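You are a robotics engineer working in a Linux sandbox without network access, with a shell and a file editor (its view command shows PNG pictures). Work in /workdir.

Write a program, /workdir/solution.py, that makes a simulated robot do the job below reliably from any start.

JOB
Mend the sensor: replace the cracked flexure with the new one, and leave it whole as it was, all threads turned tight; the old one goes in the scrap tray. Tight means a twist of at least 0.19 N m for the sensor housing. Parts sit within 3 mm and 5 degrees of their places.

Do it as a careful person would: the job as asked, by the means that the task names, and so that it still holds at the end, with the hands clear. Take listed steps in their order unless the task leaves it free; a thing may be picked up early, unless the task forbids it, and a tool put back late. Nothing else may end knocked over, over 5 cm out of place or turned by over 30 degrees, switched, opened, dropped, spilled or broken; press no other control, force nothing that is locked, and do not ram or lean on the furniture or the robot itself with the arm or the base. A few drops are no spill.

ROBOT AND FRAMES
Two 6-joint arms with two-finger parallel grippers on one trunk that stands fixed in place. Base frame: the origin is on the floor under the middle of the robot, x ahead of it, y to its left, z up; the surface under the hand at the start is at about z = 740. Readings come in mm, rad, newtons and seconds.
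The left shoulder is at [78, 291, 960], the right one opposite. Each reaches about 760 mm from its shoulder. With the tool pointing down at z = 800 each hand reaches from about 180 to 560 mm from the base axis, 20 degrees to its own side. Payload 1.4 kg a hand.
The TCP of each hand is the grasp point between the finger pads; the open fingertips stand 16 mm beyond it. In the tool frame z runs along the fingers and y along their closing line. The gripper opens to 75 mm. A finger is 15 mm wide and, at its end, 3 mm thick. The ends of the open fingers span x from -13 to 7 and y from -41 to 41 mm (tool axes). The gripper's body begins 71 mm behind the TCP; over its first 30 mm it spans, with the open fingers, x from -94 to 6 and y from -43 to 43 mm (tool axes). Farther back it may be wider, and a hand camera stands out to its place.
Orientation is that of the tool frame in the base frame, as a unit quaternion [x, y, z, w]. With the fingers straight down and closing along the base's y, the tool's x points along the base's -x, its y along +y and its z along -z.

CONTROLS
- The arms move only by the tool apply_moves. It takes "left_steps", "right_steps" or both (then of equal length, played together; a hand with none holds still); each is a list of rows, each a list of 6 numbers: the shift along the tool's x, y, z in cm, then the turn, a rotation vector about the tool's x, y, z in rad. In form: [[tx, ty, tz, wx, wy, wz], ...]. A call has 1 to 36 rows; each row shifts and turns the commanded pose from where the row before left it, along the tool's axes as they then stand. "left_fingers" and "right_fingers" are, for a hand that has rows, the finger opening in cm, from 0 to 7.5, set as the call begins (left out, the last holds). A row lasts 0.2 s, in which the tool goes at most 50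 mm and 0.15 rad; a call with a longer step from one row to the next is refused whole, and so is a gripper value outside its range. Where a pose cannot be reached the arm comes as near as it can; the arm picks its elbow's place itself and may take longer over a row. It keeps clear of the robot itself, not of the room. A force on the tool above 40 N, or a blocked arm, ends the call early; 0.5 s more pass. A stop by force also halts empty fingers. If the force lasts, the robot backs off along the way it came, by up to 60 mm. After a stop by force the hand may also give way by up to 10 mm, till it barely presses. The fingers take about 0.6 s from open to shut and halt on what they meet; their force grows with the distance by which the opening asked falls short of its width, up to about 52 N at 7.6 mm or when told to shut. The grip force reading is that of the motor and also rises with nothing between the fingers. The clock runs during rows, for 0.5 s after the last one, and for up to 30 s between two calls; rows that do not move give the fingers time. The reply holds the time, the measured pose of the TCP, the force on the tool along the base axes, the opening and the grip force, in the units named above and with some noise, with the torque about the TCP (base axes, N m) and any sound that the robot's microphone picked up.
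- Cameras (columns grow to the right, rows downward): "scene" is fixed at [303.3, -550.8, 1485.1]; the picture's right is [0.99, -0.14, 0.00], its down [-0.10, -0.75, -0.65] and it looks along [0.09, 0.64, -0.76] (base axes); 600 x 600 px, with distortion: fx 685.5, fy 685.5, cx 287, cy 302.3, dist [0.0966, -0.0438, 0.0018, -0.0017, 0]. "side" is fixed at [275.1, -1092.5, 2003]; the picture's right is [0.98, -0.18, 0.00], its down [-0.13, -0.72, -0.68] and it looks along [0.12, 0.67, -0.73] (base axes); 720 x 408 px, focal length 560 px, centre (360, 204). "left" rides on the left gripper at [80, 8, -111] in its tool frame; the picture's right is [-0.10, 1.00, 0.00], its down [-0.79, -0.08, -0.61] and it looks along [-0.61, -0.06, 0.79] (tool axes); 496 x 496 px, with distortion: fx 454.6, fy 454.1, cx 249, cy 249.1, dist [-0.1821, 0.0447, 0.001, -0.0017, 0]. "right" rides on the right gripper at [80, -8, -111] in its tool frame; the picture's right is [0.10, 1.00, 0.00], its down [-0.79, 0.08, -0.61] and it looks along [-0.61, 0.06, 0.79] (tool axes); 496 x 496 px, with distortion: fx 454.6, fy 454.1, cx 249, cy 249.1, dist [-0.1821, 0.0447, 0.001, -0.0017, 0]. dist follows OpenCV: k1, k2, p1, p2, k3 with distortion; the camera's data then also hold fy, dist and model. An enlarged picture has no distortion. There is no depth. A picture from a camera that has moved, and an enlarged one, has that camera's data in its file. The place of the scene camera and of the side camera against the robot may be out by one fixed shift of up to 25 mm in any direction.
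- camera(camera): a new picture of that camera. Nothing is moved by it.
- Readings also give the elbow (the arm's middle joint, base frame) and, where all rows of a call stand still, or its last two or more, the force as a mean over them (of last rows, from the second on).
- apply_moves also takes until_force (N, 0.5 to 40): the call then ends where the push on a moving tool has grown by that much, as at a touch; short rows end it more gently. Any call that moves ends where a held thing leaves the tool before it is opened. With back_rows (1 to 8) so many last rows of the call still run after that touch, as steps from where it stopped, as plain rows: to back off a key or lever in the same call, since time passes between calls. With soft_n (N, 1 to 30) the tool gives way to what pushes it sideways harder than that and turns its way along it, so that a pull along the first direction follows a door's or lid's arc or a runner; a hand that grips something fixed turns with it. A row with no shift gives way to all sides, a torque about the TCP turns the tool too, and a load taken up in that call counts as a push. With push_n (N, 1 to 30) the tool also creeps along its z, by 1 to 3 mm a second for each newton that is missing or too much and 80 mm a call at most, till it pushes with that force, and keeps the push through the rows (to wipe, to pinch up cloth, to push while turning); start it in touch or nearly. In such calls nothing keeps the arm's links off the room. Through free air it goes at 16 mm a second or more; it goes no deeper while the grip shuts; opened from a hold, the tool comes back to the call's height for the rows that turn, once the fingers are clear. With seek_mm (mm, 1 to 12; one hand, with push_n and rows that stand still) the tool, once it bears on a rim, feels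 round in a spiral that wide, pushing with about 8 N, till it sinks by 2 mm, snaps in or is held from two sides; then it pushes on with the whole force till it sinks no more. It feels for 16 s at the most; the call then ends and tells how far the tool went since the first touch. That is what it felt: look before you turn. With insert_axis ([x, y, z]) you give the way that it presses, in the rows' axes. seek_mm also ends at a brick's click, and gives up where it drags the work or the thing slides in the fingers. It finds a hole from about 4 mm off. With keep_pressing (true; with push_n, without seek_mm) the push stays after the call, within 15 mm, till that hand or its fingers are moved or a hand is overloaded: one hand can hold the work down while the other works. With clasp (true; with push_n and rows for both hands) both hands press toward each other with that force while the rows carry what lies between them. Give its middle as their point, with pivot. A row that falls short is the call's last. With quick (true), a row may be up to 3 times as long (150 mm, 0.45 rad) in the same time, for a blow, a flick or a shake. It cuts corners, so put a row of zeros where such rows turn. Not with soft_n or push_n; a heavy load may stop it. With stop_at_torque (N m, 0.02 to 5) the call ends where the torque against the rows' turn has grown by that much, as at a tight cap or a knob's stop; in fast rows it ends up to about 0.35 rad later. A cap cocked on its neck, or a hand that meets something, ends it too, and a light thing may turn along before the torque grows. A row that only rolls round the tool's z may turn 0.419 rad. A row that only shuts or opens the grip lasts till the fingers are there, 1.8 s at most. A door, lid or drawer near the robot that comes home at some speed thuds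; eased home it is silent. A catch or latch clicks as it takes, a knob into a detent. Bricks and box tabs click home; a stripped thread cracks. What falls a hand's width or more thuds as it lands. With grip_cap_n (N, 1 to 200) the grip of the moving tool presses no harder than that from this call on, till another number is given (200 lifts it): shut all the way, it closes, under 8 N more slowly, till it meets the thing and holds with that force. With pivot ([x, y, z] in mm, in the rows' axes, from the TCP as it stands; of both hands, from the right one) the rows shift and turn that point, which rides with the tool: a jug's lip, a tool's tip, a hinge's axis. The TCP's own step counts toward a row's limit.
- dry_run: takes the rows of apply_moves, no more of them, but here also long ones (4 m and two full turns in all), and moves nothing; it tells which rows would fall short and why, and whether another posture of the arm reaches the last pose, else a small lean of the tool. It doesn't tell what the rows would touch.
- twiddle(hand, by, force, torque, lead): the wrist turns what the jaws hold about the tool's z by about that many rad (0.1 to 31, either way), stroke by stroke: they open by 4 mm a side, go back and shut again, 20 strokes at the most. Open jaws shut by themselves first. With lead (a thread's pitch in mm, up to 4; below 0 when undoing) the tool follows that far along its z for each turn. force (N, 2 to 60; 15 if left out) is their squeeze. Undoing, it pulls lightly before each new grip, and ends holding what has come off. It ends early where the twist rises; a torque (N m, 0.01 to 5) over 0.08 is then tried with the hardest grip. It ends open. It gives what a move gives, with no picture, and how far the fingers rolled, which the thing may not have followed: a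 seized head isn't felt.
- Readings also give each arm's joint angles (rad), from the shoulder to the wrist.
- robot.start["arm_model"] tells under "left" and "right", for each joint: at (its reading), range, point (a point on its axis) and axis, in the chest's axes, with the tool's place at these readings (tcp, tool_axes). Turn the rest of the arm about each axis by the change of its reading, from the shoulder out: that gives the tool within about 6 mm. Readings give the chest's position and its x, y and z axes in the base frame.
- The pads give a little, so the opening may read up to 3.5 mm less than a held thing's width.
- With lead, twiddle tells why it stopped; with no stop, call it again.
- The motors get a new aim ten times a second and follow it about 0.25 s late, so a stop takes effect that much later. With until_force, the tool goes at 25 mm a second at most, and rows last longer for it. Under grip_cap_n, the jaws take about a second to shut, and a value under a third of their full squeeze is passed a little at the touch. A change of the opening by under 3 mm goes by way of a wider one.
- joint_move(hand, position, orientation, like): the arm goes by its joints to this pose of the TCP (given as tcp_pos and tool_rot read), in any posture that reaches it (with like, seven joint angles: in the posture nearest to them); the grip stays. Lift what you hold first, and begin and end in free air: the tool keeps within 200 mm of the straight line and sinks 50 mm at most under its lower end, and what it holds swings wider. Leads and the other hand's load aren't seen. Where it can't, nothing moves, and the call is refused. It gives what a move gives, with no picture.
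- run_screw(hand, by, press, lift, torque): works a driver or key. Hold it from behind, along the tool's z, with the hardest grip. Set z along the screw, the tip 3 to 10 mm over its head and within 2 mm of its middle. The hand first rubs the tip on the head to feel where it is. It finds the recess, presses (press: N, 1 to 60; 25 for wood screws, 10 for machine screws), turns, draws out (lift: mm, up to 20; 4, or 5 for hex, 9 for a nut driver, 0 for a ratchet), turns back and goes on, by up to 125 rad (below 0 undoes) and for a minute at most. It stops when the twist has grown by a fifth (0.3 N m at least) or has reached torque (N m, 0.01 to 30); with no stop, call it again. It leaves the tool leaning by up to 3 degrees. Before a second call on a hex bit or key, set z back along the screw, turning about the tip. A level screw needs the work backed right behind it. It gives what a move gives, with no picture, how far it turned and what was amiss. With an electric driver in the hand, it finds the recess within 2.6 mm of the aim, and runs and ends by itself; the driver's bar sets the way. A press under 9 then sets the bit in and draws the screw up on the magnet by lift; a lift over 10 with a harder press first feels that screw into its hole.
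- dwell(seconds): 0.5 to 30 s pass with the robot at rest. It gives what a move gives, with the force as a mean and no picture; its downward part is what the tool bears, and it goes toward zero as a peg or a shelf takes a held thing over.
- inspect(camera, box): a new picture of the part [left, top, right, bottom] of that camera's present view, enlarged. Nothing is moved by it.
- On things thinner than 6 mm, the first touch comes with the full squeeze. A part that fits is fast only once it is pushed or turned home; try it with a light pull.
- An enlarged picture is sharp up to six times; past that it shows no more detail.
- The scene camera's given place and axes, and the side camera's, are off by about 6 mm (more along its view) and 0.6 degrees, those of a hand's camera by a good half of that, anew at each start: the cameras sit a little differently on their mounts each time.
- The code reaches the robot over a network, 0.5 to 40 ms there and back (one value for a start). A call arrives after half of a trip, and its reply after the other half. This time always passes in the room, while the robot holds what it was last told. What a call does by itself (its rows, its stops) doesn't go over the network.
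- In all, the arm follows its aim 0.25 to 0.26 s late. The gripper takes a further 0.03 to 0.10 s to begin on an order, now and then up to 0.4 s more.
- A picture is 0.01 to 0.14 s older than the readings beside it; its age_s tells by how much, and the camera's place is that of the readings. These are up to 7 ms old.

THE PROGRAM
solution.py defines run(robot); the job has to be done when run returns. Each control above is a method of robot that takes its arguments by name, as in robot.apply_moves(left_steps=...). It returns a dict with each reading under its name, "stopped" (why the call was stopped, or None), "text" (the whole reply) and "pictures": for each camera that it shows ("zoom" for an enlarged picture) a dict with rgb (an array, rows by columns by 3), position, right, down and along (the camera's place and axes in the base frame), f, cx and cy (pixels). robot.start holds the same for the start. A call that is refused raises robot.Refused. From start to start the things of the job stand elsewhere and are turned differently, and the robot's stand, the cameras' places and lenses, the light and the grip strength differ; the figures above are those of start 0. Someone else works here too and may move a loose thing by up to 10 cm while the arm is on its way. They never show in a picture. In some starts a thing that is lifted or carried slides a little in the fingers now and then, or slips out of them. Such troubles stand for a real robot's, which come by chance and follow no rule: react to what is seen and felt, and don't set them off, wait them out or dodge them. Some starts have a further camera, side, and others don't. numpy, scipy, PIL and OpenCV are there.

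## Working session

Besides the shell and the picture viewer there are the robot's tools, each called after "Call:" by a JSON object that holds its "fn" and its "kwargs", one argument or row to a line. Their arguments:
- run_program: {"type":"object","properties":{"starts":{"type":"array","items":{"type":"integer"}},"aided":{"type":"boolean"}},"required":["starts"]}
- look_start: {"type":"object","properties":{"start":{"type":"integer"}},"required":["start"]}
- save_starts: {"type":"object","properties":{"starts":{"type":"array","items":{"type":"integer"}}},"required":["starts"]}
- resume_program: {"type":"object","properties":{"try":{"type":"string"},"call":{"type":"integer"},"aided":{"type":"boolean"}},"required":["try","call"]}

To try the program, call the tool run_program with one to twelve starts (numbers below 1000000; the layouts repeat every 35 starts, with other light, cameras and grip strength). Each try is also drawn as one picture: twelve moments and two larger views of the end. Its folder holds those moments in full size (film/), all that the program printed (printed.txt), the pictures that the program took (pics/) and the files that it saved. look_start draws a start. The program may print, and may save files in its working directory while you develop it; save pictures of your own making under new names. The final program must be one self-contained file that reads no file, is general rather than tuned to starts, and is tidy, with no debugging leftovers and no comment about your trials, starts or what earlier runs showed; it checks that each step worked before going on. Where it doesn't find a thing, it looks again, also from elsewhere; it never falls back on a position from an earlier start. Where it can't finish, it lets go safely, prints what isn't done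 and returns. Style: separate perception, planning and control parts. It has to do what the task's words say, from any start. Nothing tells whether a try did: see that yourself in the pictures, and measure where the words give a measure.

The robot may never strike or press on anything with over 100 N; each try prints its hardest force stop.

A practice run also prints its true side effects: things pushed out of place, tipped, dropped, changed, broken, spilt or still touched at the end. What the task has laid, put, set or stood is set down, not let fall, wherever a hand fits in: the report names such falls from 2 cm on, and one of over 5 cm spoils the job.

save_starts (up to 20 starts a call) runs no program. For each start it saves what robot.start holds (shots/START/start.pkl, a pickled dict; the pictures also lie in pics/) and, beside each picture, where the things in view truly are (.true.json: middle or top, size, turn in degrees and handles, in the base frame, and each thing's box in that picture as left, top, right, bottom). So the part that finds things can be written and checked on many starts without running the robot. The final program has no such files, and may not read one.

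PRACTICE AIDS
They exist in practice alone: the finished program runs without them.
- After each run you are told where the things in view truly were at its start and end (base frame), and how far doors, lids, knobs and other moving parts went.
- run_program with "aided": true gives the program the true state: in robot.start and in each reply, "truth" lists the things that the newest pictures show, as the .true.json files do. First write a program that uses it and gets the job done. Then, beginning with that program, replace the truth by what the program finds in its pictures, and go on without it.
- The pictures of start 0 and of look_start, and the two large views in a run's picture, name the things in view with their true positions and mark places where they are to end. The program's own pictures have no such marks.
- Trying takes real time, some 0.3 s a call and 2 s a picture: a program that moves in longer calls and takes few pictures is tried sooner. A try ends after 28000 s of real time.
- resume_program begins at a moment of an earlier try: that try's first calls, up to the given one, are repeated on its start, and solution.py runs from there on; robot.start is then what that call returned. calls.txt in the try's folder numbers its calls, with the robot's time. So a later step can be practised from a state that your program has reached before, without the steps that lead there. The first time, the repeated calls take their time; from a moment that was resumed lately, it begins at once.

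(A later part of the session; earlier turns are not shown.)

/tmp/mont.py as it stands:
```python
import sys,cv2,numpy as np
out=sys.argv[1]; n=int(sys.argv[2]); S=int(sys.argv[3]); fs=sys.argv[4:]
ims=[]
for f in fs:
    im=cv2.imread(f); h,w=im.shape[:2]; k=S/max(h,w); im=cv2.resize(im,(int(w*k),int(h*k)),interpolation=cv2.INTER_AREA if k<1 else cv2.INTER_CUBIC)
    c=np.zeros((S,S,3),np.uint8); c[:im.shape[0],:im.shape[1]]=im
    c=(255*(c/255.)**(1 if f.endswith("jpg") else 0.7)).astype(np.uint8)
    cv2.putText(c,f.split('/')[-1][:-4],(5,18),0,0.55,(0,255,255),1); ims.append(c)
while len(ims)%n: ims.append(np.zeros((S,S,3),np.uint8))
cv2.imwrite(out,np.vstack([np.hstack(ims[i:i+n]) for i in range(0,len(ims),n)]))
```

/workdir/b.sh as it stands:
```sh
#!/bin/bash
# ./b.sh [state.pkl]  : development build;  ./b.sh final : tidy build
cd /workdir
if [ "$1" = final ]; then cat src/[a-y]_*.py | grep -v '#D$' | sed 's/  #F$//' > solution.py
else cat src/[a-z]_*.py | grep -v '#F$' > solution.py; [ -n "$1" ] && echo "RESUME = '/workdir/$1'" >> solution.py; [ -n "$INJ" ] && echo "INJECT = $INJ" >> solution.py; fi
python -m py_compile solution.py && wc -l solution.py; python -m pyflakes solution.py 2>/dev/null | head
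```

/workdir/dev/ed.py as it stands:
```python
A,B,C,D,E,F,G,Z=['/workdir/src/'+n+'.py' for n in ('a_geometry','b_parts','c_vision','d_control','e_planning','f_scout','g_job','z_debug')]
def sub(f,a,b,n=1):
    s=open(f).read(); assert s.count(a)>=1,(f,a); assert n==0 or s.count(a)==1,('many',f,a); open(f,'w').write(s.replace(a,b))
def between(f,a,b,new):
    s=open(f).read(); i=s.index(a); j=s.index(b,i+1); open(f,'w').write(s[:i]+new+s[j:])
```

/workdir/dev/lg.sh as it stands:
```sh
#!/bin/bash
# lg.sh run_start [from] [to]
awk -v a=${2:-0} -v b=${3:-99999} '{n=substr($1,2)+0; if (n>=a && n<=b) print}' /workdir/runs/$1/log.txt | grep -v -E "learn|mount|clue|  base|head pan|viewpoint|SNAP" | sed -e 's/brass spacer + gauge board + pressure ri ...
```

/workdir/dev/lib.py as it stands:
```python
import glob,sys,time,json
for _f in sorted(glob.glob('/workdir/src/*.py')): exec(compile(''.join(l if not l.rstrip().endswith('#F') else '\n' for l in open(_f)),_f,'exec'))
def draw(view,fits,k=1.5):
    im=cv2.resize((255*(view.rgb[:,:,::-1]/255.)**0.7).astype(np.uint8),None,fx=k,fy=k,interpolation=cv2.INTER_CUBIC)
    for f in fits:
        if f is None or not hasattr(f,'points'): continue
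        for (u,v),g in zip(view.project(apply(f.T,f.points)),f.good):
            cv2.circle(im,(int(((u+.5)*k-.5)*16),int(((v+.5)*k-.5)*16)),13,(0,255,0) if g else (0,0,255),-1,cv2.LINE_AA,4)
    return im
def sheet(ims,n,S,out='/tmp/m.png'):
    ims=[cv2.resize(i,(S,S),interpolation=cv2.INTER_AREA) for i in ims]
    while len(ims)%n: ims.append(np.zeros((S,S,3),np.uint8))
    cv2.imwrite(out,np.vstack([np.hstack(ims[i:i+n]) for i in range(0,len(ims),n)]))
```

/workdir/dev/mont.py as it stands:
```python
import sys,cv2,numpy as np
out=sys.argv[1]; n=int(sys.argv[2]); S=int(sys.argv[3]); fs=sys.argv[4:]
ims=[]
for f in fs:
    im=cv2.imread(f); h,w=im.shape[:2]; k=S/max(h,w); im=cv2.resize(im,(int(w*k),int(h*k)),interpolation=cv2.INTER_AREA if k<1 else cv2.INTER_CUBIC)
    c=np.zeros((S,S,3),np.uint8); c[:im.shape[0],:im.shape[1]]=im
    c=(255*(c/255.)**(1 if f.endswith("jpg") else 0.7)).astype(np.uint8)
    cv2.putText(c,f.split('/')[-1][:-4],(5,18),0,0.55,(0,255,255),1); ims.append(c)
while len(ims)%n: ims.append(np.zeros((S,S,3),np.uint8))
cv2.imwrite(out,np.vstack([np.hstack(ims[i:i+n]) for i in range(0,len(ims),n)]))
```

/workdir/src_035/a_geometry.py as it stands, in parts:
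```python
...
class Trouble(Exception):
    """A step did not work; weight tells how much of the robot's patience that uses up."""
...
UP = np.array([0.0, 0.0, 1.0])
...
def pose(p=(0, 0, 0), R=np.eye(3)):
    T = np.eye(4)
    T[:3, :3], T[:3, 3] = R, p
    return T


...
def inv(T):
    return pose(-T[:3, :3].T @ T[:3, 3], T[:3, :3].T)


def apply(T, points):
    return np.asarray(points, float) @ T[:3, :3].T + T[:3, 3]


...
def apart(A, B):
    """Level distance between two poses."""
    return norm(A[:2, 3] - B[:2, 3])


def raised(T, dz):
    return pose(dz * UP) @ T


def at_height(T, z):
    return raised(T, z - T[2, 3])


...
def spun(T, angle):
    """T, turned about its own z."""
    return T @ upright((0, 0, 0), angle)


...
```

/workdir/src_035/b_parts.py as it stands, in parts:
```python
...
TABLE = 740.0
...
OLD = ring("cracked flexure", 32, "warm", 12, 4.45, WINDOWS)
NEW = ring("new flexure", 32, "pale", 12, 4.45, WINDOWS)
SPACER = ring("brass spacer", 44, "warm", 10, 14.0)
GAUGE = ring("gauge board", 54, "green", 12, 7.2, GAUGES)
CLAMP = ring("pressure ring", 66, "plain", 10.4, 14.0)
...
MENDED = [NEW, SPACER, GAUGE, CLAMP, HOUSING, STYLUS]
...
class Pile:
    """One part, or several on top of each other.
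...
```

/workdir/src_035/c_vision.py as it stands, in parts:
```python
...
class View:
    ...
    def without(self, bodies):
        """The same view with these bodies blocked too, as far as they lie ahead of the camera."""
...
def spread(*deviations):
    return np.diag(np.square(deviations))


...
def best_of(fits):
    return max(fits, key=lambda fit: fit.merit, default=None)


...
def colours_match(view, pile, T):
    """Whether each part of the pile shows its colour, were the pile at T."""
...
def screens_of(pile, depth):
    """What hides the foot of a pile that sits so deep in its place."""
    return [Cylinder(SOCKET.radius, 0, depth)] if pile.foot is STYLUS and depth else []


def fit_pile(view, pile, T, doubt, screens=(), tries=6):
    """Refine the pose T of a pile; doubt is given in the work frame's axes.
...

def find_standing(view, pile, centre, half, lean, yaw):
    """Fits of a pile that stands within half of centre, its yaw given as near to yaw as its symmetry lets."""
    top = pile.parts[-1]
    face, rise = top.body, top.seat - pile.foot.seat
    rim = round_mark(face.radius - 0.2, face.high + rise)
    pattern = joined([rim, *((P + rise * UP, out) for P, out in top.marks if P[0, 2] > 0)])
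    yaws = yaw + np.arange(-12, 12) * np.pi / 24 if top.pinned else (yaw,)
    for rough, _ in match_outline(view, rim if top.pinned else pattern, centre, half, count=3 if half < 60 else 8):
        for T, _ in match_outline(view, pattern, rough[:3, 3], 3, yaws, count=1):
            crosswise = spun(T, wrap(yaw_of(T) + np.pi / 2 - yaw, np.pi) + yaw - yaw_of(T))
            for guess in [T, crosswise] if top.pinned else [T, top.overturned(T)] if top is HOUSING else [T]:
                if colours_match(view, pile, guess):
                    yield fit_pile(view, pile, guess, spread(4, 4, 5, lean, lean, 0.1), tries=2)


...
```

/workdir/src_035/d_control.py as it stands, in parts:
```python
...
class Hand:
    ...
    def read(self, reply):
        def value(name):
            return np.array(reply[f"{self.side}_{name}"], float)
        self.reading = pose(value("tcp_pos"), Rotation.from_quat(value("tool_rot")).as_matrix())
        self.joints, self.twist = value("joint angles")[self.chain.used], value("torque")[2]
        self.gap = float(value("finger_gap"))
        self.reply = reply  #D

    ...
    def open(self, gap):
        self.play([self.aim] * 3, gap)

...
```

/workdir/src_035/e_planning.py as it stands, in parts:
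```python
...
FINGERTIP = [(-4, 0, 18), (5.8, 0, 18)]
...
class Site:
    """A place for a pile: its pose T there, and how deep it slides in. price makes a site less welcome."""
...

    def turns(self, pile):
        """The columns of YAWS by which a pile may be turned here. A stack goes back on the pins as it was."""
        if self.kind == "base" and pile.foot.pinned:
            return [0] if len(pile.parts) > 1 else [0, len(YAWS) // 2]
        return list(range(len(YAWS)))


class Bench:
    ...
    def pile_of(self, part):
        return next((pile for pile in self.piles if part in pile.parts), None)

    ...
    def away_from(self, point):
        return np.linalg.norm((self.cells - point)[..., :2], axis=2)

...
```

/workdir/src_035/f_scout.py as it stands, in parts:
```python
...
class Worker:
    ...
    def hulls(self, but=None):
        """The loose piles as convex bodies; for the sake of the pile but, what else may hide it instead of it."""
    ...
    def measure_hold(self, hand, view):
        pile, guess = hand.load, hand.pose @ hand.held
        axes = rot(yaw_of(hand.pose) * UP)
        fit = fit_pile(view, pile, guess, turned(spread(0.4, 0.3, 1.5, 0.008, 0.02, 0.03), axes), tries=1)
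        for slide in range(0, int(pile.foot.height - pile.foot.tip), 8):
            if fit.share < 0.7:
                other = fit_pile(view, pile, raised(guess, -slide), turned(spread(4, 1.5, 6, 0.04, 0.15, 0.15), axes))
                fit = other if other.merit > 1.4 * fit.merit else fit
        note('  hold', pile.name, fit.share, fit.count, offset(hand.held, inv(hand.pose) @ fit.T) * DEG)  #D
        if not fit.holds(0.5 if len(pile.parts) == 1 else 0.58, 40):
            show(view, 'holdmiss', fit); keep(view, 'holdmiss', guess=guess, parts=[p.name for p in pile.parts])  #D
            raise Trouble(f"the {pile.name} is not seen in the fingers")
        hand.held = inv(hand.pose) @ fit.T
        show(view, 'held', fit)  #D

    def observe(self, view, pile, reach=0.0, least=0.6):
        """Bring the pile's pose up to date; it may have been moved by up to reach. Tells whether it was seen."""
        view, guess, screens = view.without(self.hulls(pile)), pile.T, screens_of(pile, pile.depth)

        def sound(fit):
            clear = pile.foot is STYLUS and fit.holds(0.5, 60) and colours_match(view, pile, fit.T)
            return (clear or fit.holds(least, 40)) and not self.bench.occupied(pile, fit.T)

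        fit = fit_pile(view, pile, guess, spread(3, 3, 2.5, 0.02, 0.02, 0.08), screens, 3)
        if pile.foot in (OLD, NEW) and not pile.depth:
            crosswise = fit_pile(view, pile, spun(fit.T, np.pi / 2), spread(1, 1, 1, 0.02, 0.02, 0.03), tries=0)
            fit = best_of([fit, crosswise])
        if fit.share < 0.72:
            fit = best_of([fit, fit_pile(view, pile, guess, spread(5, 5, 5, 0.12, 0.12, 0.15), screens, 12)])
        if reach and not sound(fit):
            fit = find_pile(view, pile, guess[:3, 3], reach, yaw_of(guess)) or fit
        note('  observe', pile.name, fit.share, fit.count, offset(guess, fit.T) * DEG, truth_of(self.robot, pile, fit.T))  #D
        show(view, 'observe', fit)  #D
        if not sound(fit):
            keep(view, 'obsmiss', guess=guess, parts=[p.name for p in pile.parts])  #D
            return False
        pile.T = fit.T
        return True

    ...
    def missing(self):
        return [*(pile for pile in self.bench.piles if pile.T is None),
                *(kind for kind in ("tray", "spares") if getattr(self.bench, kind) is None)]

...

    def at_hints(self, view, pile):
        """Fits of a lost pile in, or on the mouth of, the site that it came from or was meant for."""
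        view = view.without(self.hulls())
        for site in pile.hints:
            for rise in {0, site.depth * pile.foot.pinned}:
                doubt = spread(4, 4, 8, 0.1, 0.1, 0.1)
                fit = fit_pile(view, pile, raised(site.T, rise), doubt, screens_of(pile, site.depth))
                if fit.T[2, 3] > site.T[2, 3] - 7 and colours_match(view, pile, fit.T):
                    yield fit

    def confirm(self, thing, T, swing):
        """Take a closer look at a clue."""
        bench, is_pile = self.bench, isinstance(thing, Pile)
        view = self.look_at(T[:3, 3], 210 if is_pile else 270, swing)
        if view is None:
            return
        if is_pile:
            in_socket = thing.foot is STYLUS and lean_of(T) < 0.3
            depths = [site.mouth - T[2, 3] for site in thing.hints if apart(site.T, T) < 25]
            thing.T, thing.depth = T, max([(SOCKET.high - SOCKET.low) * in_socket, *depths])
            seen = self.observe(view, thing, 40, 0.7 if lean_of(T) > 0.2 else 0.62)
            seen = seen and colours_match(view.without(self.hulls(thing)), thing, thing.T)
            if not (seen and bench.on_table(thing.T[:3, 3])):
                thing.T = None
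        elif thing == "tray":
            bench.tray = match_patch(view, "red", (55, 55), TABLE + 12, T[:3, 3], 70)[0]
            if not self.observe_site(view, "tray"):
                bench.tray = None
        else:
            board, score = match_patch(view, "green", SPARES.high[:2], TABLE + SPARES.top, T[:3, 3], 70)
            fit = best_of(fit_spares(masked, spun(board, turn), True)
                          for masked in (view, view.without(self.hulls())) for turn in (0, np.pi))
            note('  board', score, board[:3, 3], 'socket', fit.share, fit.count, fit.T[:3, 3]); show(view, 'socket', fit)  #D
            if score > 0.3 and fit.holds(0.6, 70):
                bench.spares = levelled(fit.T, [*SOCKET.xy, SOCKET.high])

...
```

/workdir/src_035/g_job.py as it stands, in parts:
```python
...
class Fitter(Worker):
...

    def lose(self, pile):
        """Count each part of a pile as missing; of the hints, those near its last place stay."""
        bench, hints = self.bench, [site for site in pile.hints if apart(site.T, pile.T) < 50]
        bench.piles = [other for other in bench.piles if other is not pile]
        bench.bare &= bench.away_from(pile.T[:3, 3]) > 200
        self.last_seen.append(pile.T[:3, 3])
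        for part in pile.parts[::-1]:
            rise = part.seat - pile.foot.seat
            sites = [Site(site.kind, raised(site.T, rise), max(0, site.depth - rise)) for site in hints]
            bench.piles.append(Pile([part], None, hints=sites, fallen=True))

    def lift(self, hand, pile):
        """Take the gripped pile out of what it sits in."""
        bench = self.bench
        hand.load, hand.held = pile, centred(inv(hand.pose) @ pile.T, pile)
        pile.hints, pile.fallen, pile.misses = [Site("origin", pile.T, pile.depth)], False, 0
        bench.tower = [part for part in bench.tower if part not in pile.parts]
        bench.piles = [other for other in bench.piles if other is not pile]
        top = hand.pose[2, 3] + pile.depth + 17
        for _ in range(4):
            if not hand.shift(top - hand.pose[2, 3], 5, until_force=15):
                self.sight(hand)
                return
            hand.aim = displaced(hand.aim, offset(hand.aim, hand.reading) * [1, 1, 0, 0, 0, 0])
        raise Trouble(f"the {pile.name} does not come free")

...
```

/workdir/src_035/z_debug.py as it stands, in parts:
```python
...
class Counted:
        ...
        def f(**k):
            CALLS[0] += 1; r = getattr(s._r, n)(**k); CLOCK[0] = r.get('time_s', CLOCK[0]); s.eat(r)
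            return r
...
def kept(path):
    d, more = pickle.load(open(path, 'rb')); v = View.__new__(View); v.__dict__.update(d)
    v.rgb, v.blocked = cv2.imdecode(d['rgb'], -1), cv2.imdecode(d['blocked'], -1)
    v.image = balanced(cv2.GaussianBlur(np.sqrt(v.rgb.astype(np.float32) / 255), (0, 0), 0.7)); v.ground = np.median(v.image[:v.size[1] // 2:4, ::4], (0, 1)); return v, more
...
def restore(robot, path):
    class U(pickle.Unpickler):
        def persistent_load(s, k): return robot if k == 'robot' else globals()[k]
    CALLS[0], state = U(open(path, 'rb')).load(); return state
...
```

View /workdir/runs/035_start107/film.png

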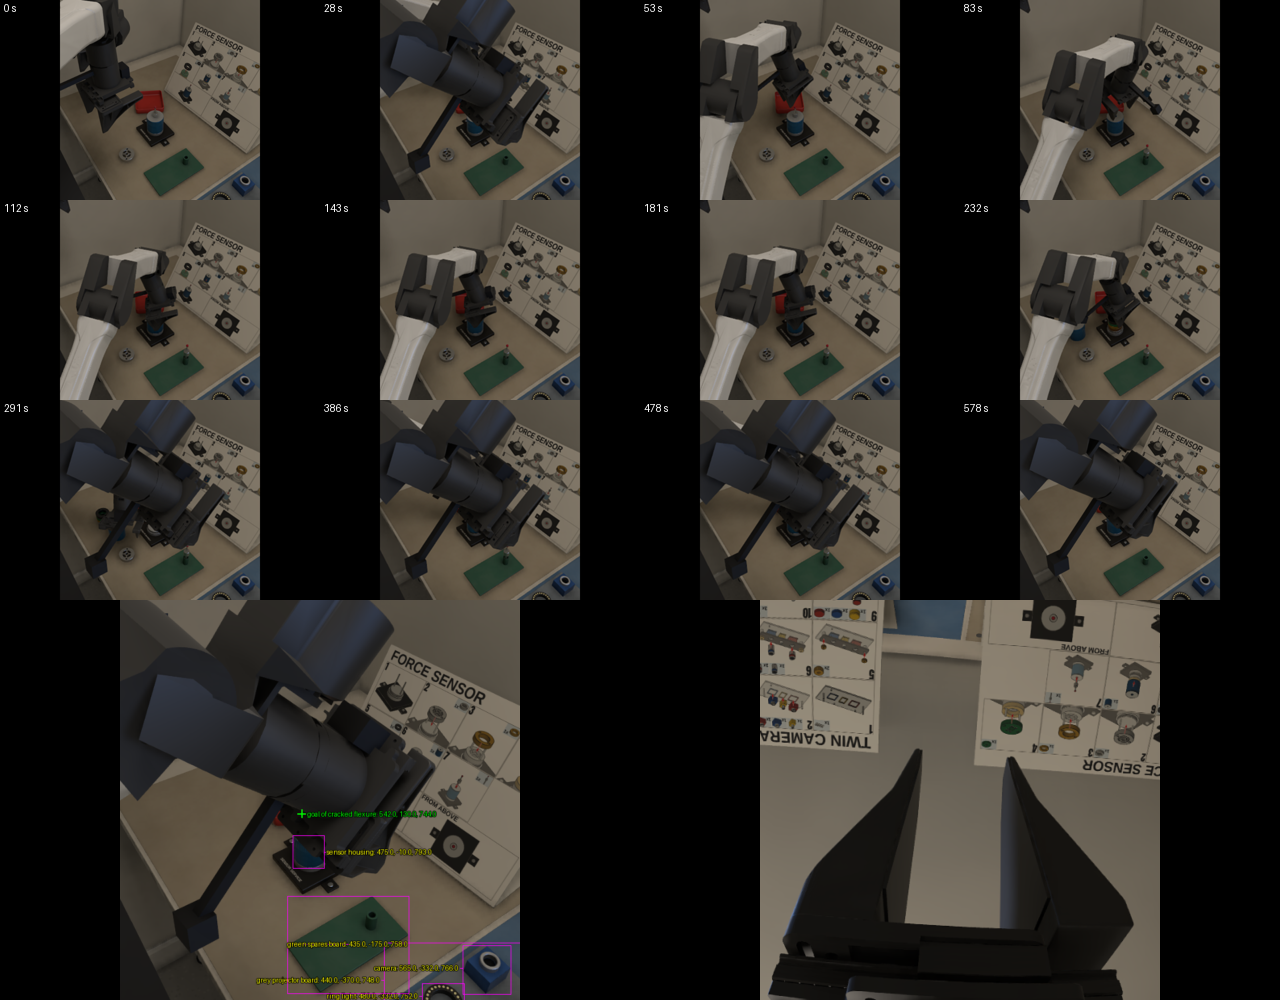

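```bash
cd /workdir; grep -E "observe cracked|site tray|tighten" runs/035_start107/log.txt | cut -c1-150; W=150 dev/lg.sh 035_start110 400 620 | grep -v -E "stroke|at grasp|^\[[0-9]*\] site" | grep -E "STEP|observe|lowered|TROUBLE" | cut -c1-90 | head -50; d=runs/035_start110/dbg; python dev/mont.py /tmp/m.png 4 450 $d/0179*held* $d/0207*observe* $d/0273*observe* $d/0286*held* $d/0400*observe* $d/0216*observe* $d/0247*observe* $d/0223*observe*
```

```text
[17 28s 44]   site tray 0.99 139 [-12.12   4.1    1.5    0.86   0.45   1.16]
[158 277s 384]   site tray 0.84 72 [ 4.16 -1.3  -1.37 -0.46  2.   -0.23]
[164 286s 398]   observe cracked flexure 0.97 245 [ 4.24  2.64  1.39 -1.19 -0.39 -0.07] 
[302 534s 726] tighten [(0.31), (0.65), (0.63)] 
[400] observe S 0.86 165 [-0.87 0.43 1.07 -0.22 -1.66 0.49] 
[400] === STEP ['NEW'] [('stylus', ([ 396. , -127.4, 748.5])), ('housing', ([267.6, -11. ,
[403] observe S 0.91 174 [-0.68 0.15 1.54 1.87 0.4 0.28] 
[405] observe S 0.87 167 [ 0.23 1.57 -0.06 0.13 0.11 0.74] 
[407] observe S 0.85 163 [-0.48 -0.36 0.03 -0.13 -0.06 -0.22] 
[411] === STEP ['NEW'] [('stylus', ([ 396. , -127.4, 748.5])), ('housing', ([267.6, -11. ,
[419] lowered 1.82 [ 0.26 0.44 1.82 -0.29 0. -0.16]
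[422] observe S 0.86 165 [-0.98 -1.46 0.43 0.54 0.22 -1.58] 
[422] === STEP ['NEW', 'S'] [('stylus', ([ 396. , -127.4, 748.5])), ('housing', ([267.6, -
[425] observe G 0.68 145 [ 1.25 1.19 1.11 0.14 -1.96 -2.77] 
[427] observe G 0.66 140 [ 1.33 -0.8 -0.82 -1.1 -1.56 -1.42] 
[429] observe G 0.68 144 [-2.59 1.26 2.45 0.27 1.75 9.12] 
[434] === STEP ['NEW', 'S'] [('stylus', ([ 396. , -127.4, 748.5])), ('housing', ([267.6, -
[445] lowered 19.20 [-0.26 0.15 19.2 -0.21 0.06 -0.19]
[452] lowered 19.08 [-0.61 0.5 19.08 -0.12 -0.27 0.11]
[459] lowered 19.37 [ 0.25 -0.55 19.37 -0.25 -0.16 -0.09]
[466] lowered 19.00 [ 0.25 -0.51 19. -0.19 0. -0.15]
[474] lowered 19.41 [-0.32 1. 19.41 0.02 -0.16 0.17]
[482] lowered 19.58 [-0.38 -0.64 19.58 -0.12 0.07 -0.03]
[483] !!! TROUBLE the G does not go down into its place 
[486] === STEP ['NEW', 'S'] [('stylus', ([ 396. , -127.4, 748.5])), ('housing', ([267.6, -
[495] lowered 19.23 [ 0.74 0.52 19.23 -0.1 -0.24 -0.18]
[502] lowered 19.07 [-0.5 -1.19 19.07 -0.34 0.07 0.1 ]
[509] lowered 19.41 [ 0.35 -0.47 19.41 -0.39 -0.57 -0.08]
[516] lowered 19.46 [ 0.85 0.32 19.46 -0.18 -0.64 -0.08]
[523] lowered 19.39 [-0.63 -0.21 19.39 -0.14 0.15 0.17]
[530] lowered 19.39 [ 0.42 -0.52 19.39 -0.08 -0.05 -0.2 ]
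[531] !!! TROUBLE the G does not go down into its place 
[534] === STEP ['NEW', 'S'] [('stylus', ([ 396. , -127.4, 748.5])), ('housing', ([267.6, -
[539] lowered -1.23 [ 1.99 0.7 -1.23 0. -0.25 0.04]
[542] observe G 0.66 140 [-0.11 0.7 -1.32 -0.61 0.78 2.76] 
[542] === STEP ['NEW', 'S'] [('stylus', ([ 396. , -127.4, 748.5])), ('housing', ([267.6, -
[548] observe G 0.88 186 [-1.26 -0.57 2.09 1. -0.14 -0.49] 
[548] === STEP ['NEW', 'S'] [('stylus', ([ 396. , -127.4, 748.5])), ('housing', ([267.6, -
[551] observe G 0.90 192 [ 1.26 0.97 -0.5 -0.87 -0.13 0.31] 
[553] observe G 0.79 168 [-0.48 -0.33 0.56 0.02 -0.29 0.08] 
[555] observe G 0.76 161 [-1.31 -0.43 0.48 0.12 0.36 -0.22] 
[560] === STEP ['NEW', 'S'] [('stylus', ([ 396. , -127.4, 748.5])), ('housing', ([267.6, -
[567] lowered 0.43 [-0.25 0.16 0.43 -0.1 0.04 -0.21]
[570] observe G 0.84 179 [-0.65 -0.56 0.49 0.37 -0.15 0.2 ] 
[570] === STEP ['NEW', 'S', 'G'] [('stylus', ([ 396. , -127.4, 748.5])), ('housing', ([267
[573] observe C 0.72 139 [ 0.7 1.29 -0.56 -0.9 1.04 -0.29] 
[575] observe C 0.74 142 [-1.43 -2.03 0.79 -0.35 0.05 -0.56] 
[577] observe C 0.78 150 [-0.36 -1.7 -1.02 0.61 -0.14 -0.78] 
[583] === STEP ['NEW', 'S', 'G'] [('stylus', ([ 396. , -127.4, 748.5])), ('housing', ([267
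[590] lowered -0.06 [-0.19 -1.26 -0.06 -0.38 0.19 -0.11]
[593] observe C 0.73 140 [ 0.95 2.32 0.91 -1.03 0.17 0.82] 
[593] === STEP ['NEW', 'S', 'G', 'C'] [('stylus', ([ 396. , -127.4, 748.5])), ('housing', 
[596] observe housing 0.87 167 [ 0.16 -1.41 -0.17 -0.42 -0.53 -0.11] 
[598] observe housing 0.88 168 [-1.05 -0.12 0.82 0.04 -0.13 0.01] 
```

View /tmp/m.png

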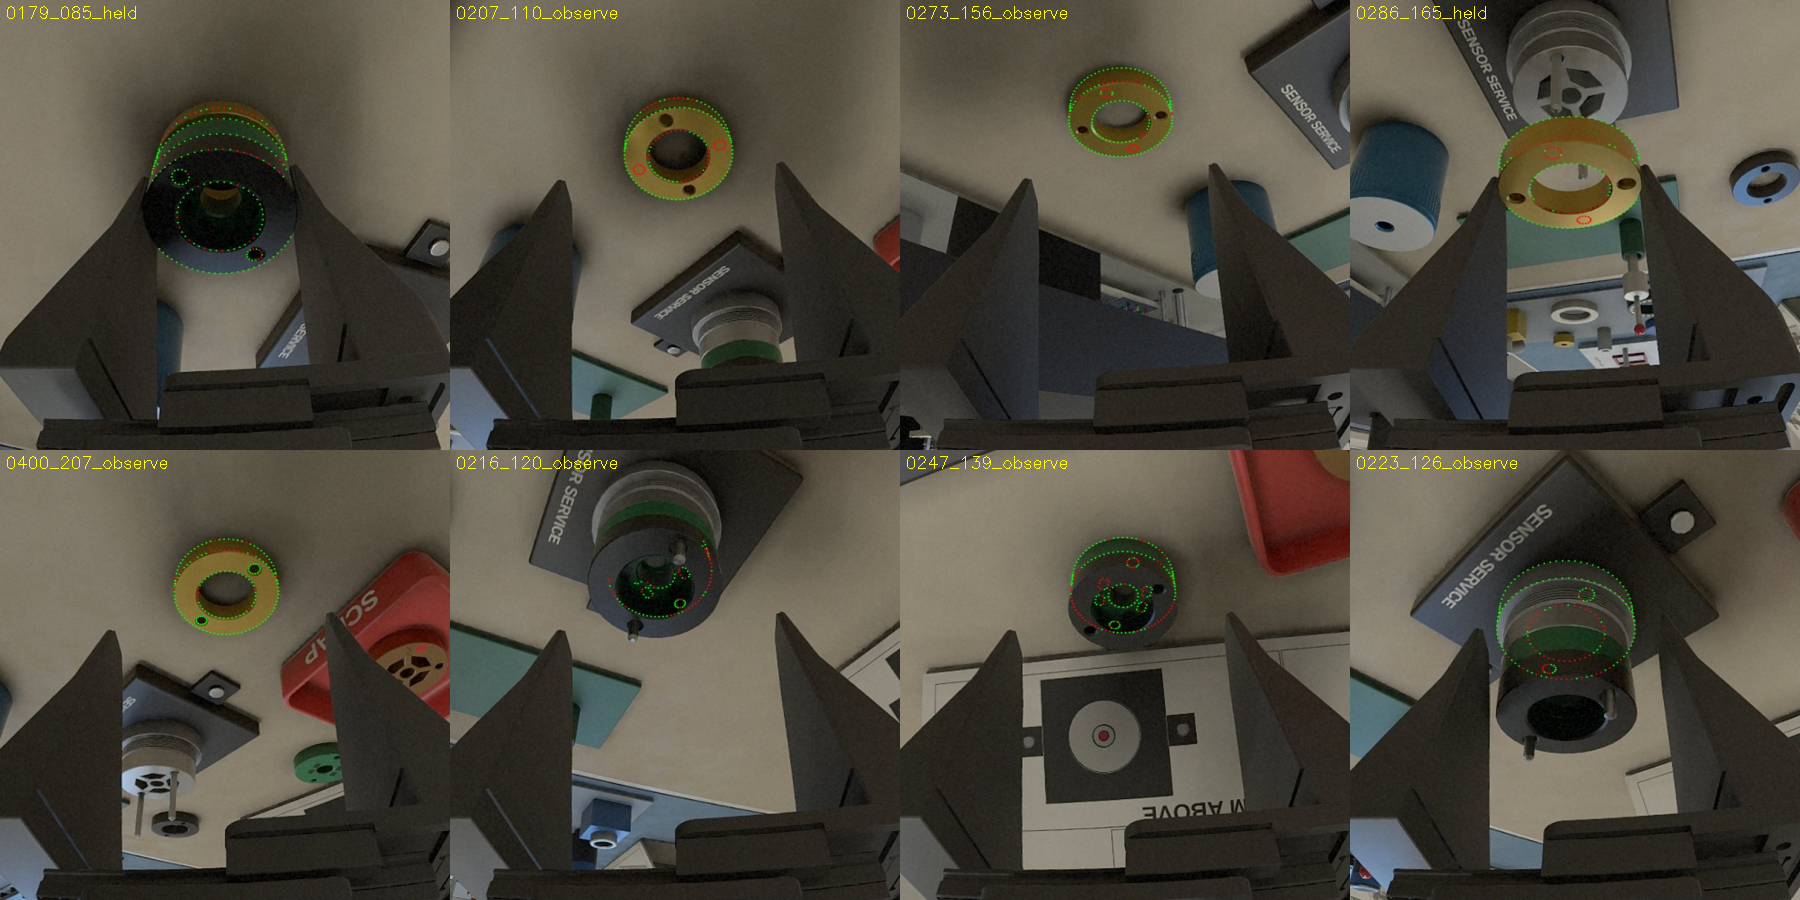

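```bash
cd /workdir; cat > /tmp/e.py <<'EOF'
exec(open('/workdir/dev/ed.py').read())
sub(C,'''def find_standing(''','''def rightly_turned(view, pile, fit):
    """The fit of a ring, turned about its axis if the pin holes show clearly better elsewhere."""
    doubt = spread(0.7, 0.7, 0.7, 0.015, 0.015, 0.12)
    turns = [np.pi / 2] if fit.share > 0.82 or fit.share < 0.45 else np.arange(1, 12) * np.pi / 12
    other = best_of(fit_pile(view, pile, spun(fit.T, turn), doubt, tries=0) for turn in turns)
    return other if other.merit > 1.12 * fit.merit else fit


def find_standing(''')
sub(F,'''        if pile.foot in (OLD, NEW) and not pile.depth:
            crosswise = fit_pile(view, pile, spun(fit.T, np.pi / 2), spread(1, 1, 1, 0.02, 0.02, 0.03), tries=0)
            fit = best_of([fit, crosswise])
        if fit.share < 0.72:
            fit = best_of([fit, fit_pile(view, pile, guess, spread(5, 5, 5, 0.12, 0.12, 0.15), screens, 12)])
''','''        if fit.share < 0.72:
            fit = best_of([fit, fit_pile(view, pile, guess, spread(5, 5, 5, 0.12, 0.12, 0.15), screens, 12)])
        if pile.foot.pinned and len(pile.parts) == 1 and not pile.depth:
            fit = rightly_turned(view, pile, fit)
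''')
sub(F,'''        note('  hold', pile.name''','''        if pile.foot.pinned and len(pile.parts) == 1 and fit.share < 0.8:
            fit = rightly_turned(view, pile, fit)
        note('  hold', pile.name''')
sub(F,'''        show(view, 'held', fit)  #D
''','''        show(view, 'held', fit)  #D
        if len(pile.parts) > 1 and apply(inv(hand.held), FINGERTIP)[:, 2].min() > pile.foot.height - 2:
            self.shed(hand)
            raise Trouble(f"the {pile.foot.name} has slid out of the fingers")

    def shed(self, hand):
        """Count the lowest ring of the load as missing."""
        pile = hand.load
        rise = pile.parts[1].seat - pile.foot.seat
        self.lose(Pile([pile.foot], hand.pose @ hand.held, hints=pile.hints))
        hand.held = hand.held @ pose(rise * UP)
        hand.load = Pile(pile.parts[1:], hand.pose @ hand.held, hints=[site.above(rise) for site in pile.hints])

    def lose(self, pile):
        """Count each part of a pile as missing; of the hints, those near its last place stay."""
        bench, hints = self.bench, [site for site in pile.hints if apart(site.T, pile.T) < 50]
        bench.piles = [other for other in bench.piles if other is not pile]
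        bench.bare &= bench.away_from(pile.T[:3, 3]) > 200
        self.last_seen.append(pile.T[:3, 3])
        for part in pile.parts[::-1]:
            sites = [site.above(part.seat - pile.foot.seat) for site in hints]
            bench.piles.append(Pile([part], None, hints=sites, fallen=True))
''')
between(G,'''    def lose(self, pile):''','''    def lift(self, hand, pile):''','')
sub(E,'''    def turns(self, pile):''','''    def above(self, rise):
        """The site of a part that is so much higher up in the pile."""
        return Site(self.kind, raised(self.T, rise), max(0, self.depth - rise))

    def turns(self, pile):''')
between(F,'''    def at_hints(self, view, pile):''','''    def confirm(self''','''    def at_hints(self, view, pile):
        """Fits of a lost pile in, or on the mouth of, the site that it came from or was meant for.

        A ring on the pins sits lower if the rings that belong under it are gone.
        """
        view, bench = view.without(self.hulls()), self.bench
        for site in pile.hints:
            on_pins = pile.foot.pinned and apart(site.T, bench.base) < 10
            lowest = TABLE + MENDED[len(bench.tower)].seat if on_pins else site.T[2, 3]
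            for z in {*np.arange(site.T[2, 3], lowest - 3, -11), site.T[2, 3] + site.depth * pile.foot.pinned}:
                doubt = spread(4, 4, 8, 0.1, 0.1, 0.1)
                fit = fit_pile(view, pile, at_height(site.T, z), doubt, screens_of(pile, site.depth))
                if fit.T[2, 3] > lowest - 7 and colours_match(view, pile, fit.T):
                    yield fit

''')
EOF
python /tmp/e.py; ./b.sh; cat > /tmp/t.py <<'EOF'
exec(open('/workdir/dev/lib.py').read())
def note(*a): print(*[round(x,2) if isinstance(x,float) else x for x in a])
def show(*a): pass
def keep(*a,**k): pass
d='runs/035_start110'
class R: truth={}
for st,n,part in ((270,273,SPACER),(422,425,GAUGE),(570,573,CLAMP),(400,403,SPACER)):
    job=restore(R,f'{d}/states/{st}.pkl'); v,m=kept(f'{d}/views/{n:04d}_sight.pkl'); pile=job.bench.pile_of(part)
    # the kept view precedes the sighting's correction
    hand=job.busy; t=time.time(); job.observe(v,pile,40); print(time.time()-t)
job=restore(R,f'{d}/states/198.pkl')
for n in (198,201,204,207,210):
    v,m=kept(f'{d}/views/{n:04d}_sight.pkl')
    for part in (CLAMP,GAUGE,SPACER):
        print(n,part.name,[(round(f.share,2),f.count,(f.T[:3,3]-job.bench.base[:3,3]).round(0)) for f in job.at_hints(v,job.bench.pile_of(part))])
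EOF
python /tmp/t.py
```

```text
2446 solution.py
  observe brass spacer 0.88 169 [ 0.81 -0.01  0.64  2.15  1.04 87.3 ] 
0.5789844989776611
  observe gauge board 0.9 191 [  1.29   1.21   1.06   0.99  -3.05 140.72] 
1.0114257335662842
  observe pressure ring 0.72 139 [ 0.7   1.29 -0.56 -0.9   1.04 -0.29] 
0.5704405307769775
  observe brass spacer 0.9 172 [-0.83 -0.84  1.33  1.78  0.39  0.17] 
0.04797983169555664
198 pressure ring [(np.float64(0.68), 130, array([-2., -0., 46.])), (np.float64(0.38), 73, array([ 1., -1., 65.])), (np.float64(0.89), 170, array([-1., -0., 56.])), (np.float64(0.9), 172, array([-1., -0., 56.]))]
198 gauge board []
198 brass spacer []
201 pressure ring [(np.float64(0.7), 135, array([ 2.,  1., 46.])), (np.float64(0.5), 97, array([ 1.,  1., 67.])), (np.float64(0.95), 184, array([ 2.,  0., 56.])), (np.float64(0.93), 180, array([ 1.,  0., 56.]))]
201 gauge board []
201 brass spacer []
204 pressure ring [(np.float64(0.87), 20, array([-2.,  0., 44.])), (0.0, 0, array([ 0.,  0., 76.])), (np.float64(0.96), 22, array([-4.,  1., 46.])), (0.0, 0, array([ 0.,  0., 66.]))]
204 gauge board [(0.0, 0, array([ 0.,  0., 76.])), (np.float64(0.76), 22, array([-1.,  1., 46.]))]
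204 brass spacer [(0.0, 0, array([ 0.,  0., 76.]))]
207 pressure ring [(0.0, 0, array([ 0.,  0., 76.])), (0.0, 0, array([ 0.,  0., 66.]))]
207 gauge board [(0.0, 0, array([ 0.,  0., 76.])), (np.float64(1.0), 20, array([-0.,  2., 46.])), (np.float64(1.0), 20, array([ 1.,  1., 45.]))]
207 brass spacer [(0.0, 0, array([ 0.,  0., 76.]))]
210 pressure ring [(0.0, 0, array([ 0.,  0., 44.])), (0.0, 0, array([ 0.,  0., 76.])), (0.0, 0, array([ 0.,  0., 55.])), (0.0, 0, array([ 0.,  0., 66.]))]
210 gauge board [(0.0, 0, array([ 0.,  0., 76.])), (0.0, 0, array([ 0.,  0., 54.])), (0.0, 0, array([ 0.,  0., 43.]))]
210 brass spacer [(0.0, 0, array([ 0.,  0., 44.])), (0.0, 0, array([ 0.,  0., 76.]))]
```

```bash
cd /workdir; ./b.sh runs/035_start110/states/166.pkl
```

```text
2447 solution.py
```

Call:
{"fn": "resume_program", "kwargs": {
  "try": "035_start110",
  "call": 166,
  "aided": true
}}

```text
start 110: the program ran to its end; ended at 593 s after 194 calls; force stops 0; side effects: none; picture: runs/036_start110/film.png
truly, at the start (base frame, mm): new flexure middle [322.0, 188.0, 746.0], turned 129.0 degrees; stylus middle [375.0, 40.0, 821.0], turned -90.0 degrees; sensor housing middle [375.0, 40.0, 793.0], turned -90.0 degrees; scrap tray top [441.0, 195.0, 744.0], turned -82.0 degrees; green spares board middle [335.0, -125.0, 758.0], turned -90.0 degrees; scrap tray middle [441.0, 195.0, 752.0], turned -82.0 degrees; pattern projector middle [210.0, -275.0, 771.0], turned -90.0 degrees; diffuser ring middle [292.0, -282.0, 751.0], turned -90.0 degrees; ring light middle [380.0, -282.0, 752.0], turned -90.0 degrees; marker ball middle [200.0, -340.0, 761.0], turned -90.0 degrees; grey projector board middle [340.0, -320.0, 748.0], turned -90.0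 degrees; camera middle [465.0, -282.0, 766.0], turned -90.0 degrees; force sensor leaflet middle [653.0, 146.0, 873.0], turned -97.0 degrees; spacer middle [310.0, -365.0, 761.0], turned -90.0 degrees; knurled nut middle [255.0, -365.0, 754.0], turned -90.0 degrees
truly, at the end (base frame, mm): stylus middle [375.0, 39.0, 821.0], turned -109.0 degrees; sensor housing middle [375.0, 40.0, 793.0], turned 52.0 degrees; cracked flexure middle [444.0, 194.0, 750.0], turned -123.0 degrees; scrap tray top [441.0, 195.0, 744.0], turned -82.0 degrees; spacer middle [310.0, -365.0, 761.0], turned -90.0 degrees; diffuser ring middle [292.0, -282.0, 751.0], turned -90.0 degrees; ring light middle [380.0, -282.0, 752.0], turned -90.0 degrees; pattern projector middle [210.0, -275.0, 771.0], turned -90.0 degrees; lens cap middle [385.0, -362.0, 752.0], turned -90.0 degrees; knurled nut middle [255.0, -365.0, 754.0], turned -90.0 degrees; grey projector board middle [340.0, -320.0, 748.0], turned -90.0 degrees; marker ball middle [200.0, -340.0, 761.0], turned -90.0 degrees; scrap tray middle [441.0, 195.0, 752.0], turned -82.0 degrees; green spares board middle [334.0, -125.0, 758.0], turned -90.0 degrees
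Trying again: the brass spacer has slid out of the fingers.
The sensor is mended and the cracked flexure lies in the scrap tray.
```

```bash
cd /workdir; W=190 dev/lg.sh 036_start110 166 300 | grep -E "STEP|seated|TROUBLE|at grasp|lowered" | cut -c1-180; ./b.sh
```

```text
[166] === STEP ['NEW'] [('stylus', ([ 396. , -127.4, 748.5])), ('housing', ([267.6, -11. , 738.5])), ('STACK', ([277.8, 105. , 740.9])), ('OLD', ([457.9, 196.3, 744.2]))] [None, No
[174] at grasp [-0.45 0.87 -0.99 0.08 -0.22 0.18]
[177] !!! TROUBLE the S has slid out of the fingers 
[180] === STEP ['NEW'] [('stylus', ([ 396. , -127.4, 748.5])), ('housing', ([267.6, -11. , 738.5])), ('OLD', ([457.9, 196.3, 744.2])), ('S', None)] ['G + C', None]
[187] lowered 2.54 [-1.06 -0.16 2.54 0.38 0.64 0.2 ]
[190] === STEP ['NEW'] [('stylus', ([ 396. , -127.4, 748.5])), ('housing', ([267.6, -11. , 738.5])), ('OLD', ([457.9, 196.3, 744.2])), ('S', None), ('G + C', ([381.1, 343.2, 739.6]
[196] === STEP ['NEW'] [('stylus', ([ 396. , -127.4, 748.5])), ('housing', ([267.6, -11. , 738.5])), ('OLD', ([457.9, 196.3, 744.2])), ('S', ([278.7, 103.5, 740.6])), ('G + C', ([3
[205] at grasp [ 0.15 0.42 -0.52 0.16 0.07 0.27]
[208] === STEP ['NEW'] [('stylus', ([ 396. , -127.4, 748.5])), ('housing', ([267.6, -11. , 738.5])), ('OLD', ([457.9, 196.3, 744.2])), ('G + C', ([381.1, 343.2, 739.6]))] ['S', Non
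[216] lowered 1.36 [-0.54 -0.61 1.36 0.15 0.07 -0.31]
[219] seated S [ 0.72 0.11 1.83 -0.46 0.05 0.38]
[219] === STEP ['NEW', 'S'] [('stylus', ([ 396. , -127.4, 748.5])), ('housing', ([267.6, -11. , 738.5])), ('OLD', ([457.9, 196.3, 744.2])), ('G + C', ([381.1, 343.2, 739.6]))] [Non
[229] at grasp [ 0.52 -0.47 0.15 -0.04 0.11 0.05]
[232] === STEP ['NEW', 'S'] [('stylus', ([ 396. , -127.4, 748.5])), ('housing', ([267.6, -11. , 738.5])), ('OLD', ([457.9, 196.3, 744.2]))] ['G + C', None]
[244] lowered 16.33 [ 0.35 0.62 16.33 0.38 -0.29 -0.74]
[251] lowered 0.06 [ 0.03 0.79 0.06 -0.05 -0.33 -0.51]
[254] seated G + C [ 0.6 0.54 0.9 -0.69 -1.11 1.08]
[254] === STEP ['NEW', 'S', 'G', 'C'] [('stylus', ([ 396. , -127.4, 748.5])), ('housing', ([267.6, -11. , 738.5])), ('OLD', ([457.9, 196.3, 744.2]))] [None, None]
[263] at grasp [ 0.03 -0.13 -0.52 -0.02 0.26 -0.07]
[266] === STEP ['NEW', 'S', 'G', 'C'] [('stylus', ([ 396. , -127.4, 748.5])), ('OLD', ([457.9, 196.3, 744.2]))] ['housing', None]
[274] lowered -0.27 [-0.22 0.61 -0.27 0.02 0.53 0.33]
[275] === STEP ['NEW', 'S', 'G', 'C', 'housing'] [('stylus', ([ 396. , -127.4, 748.5])), ('OLD', ([457.9, 196.3, 744.2]))] [None, None]
[291] at grasp [ 0.43 -0.73 -0.17 -0.1 -0.01 -0.11]
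2446 solution.py
```

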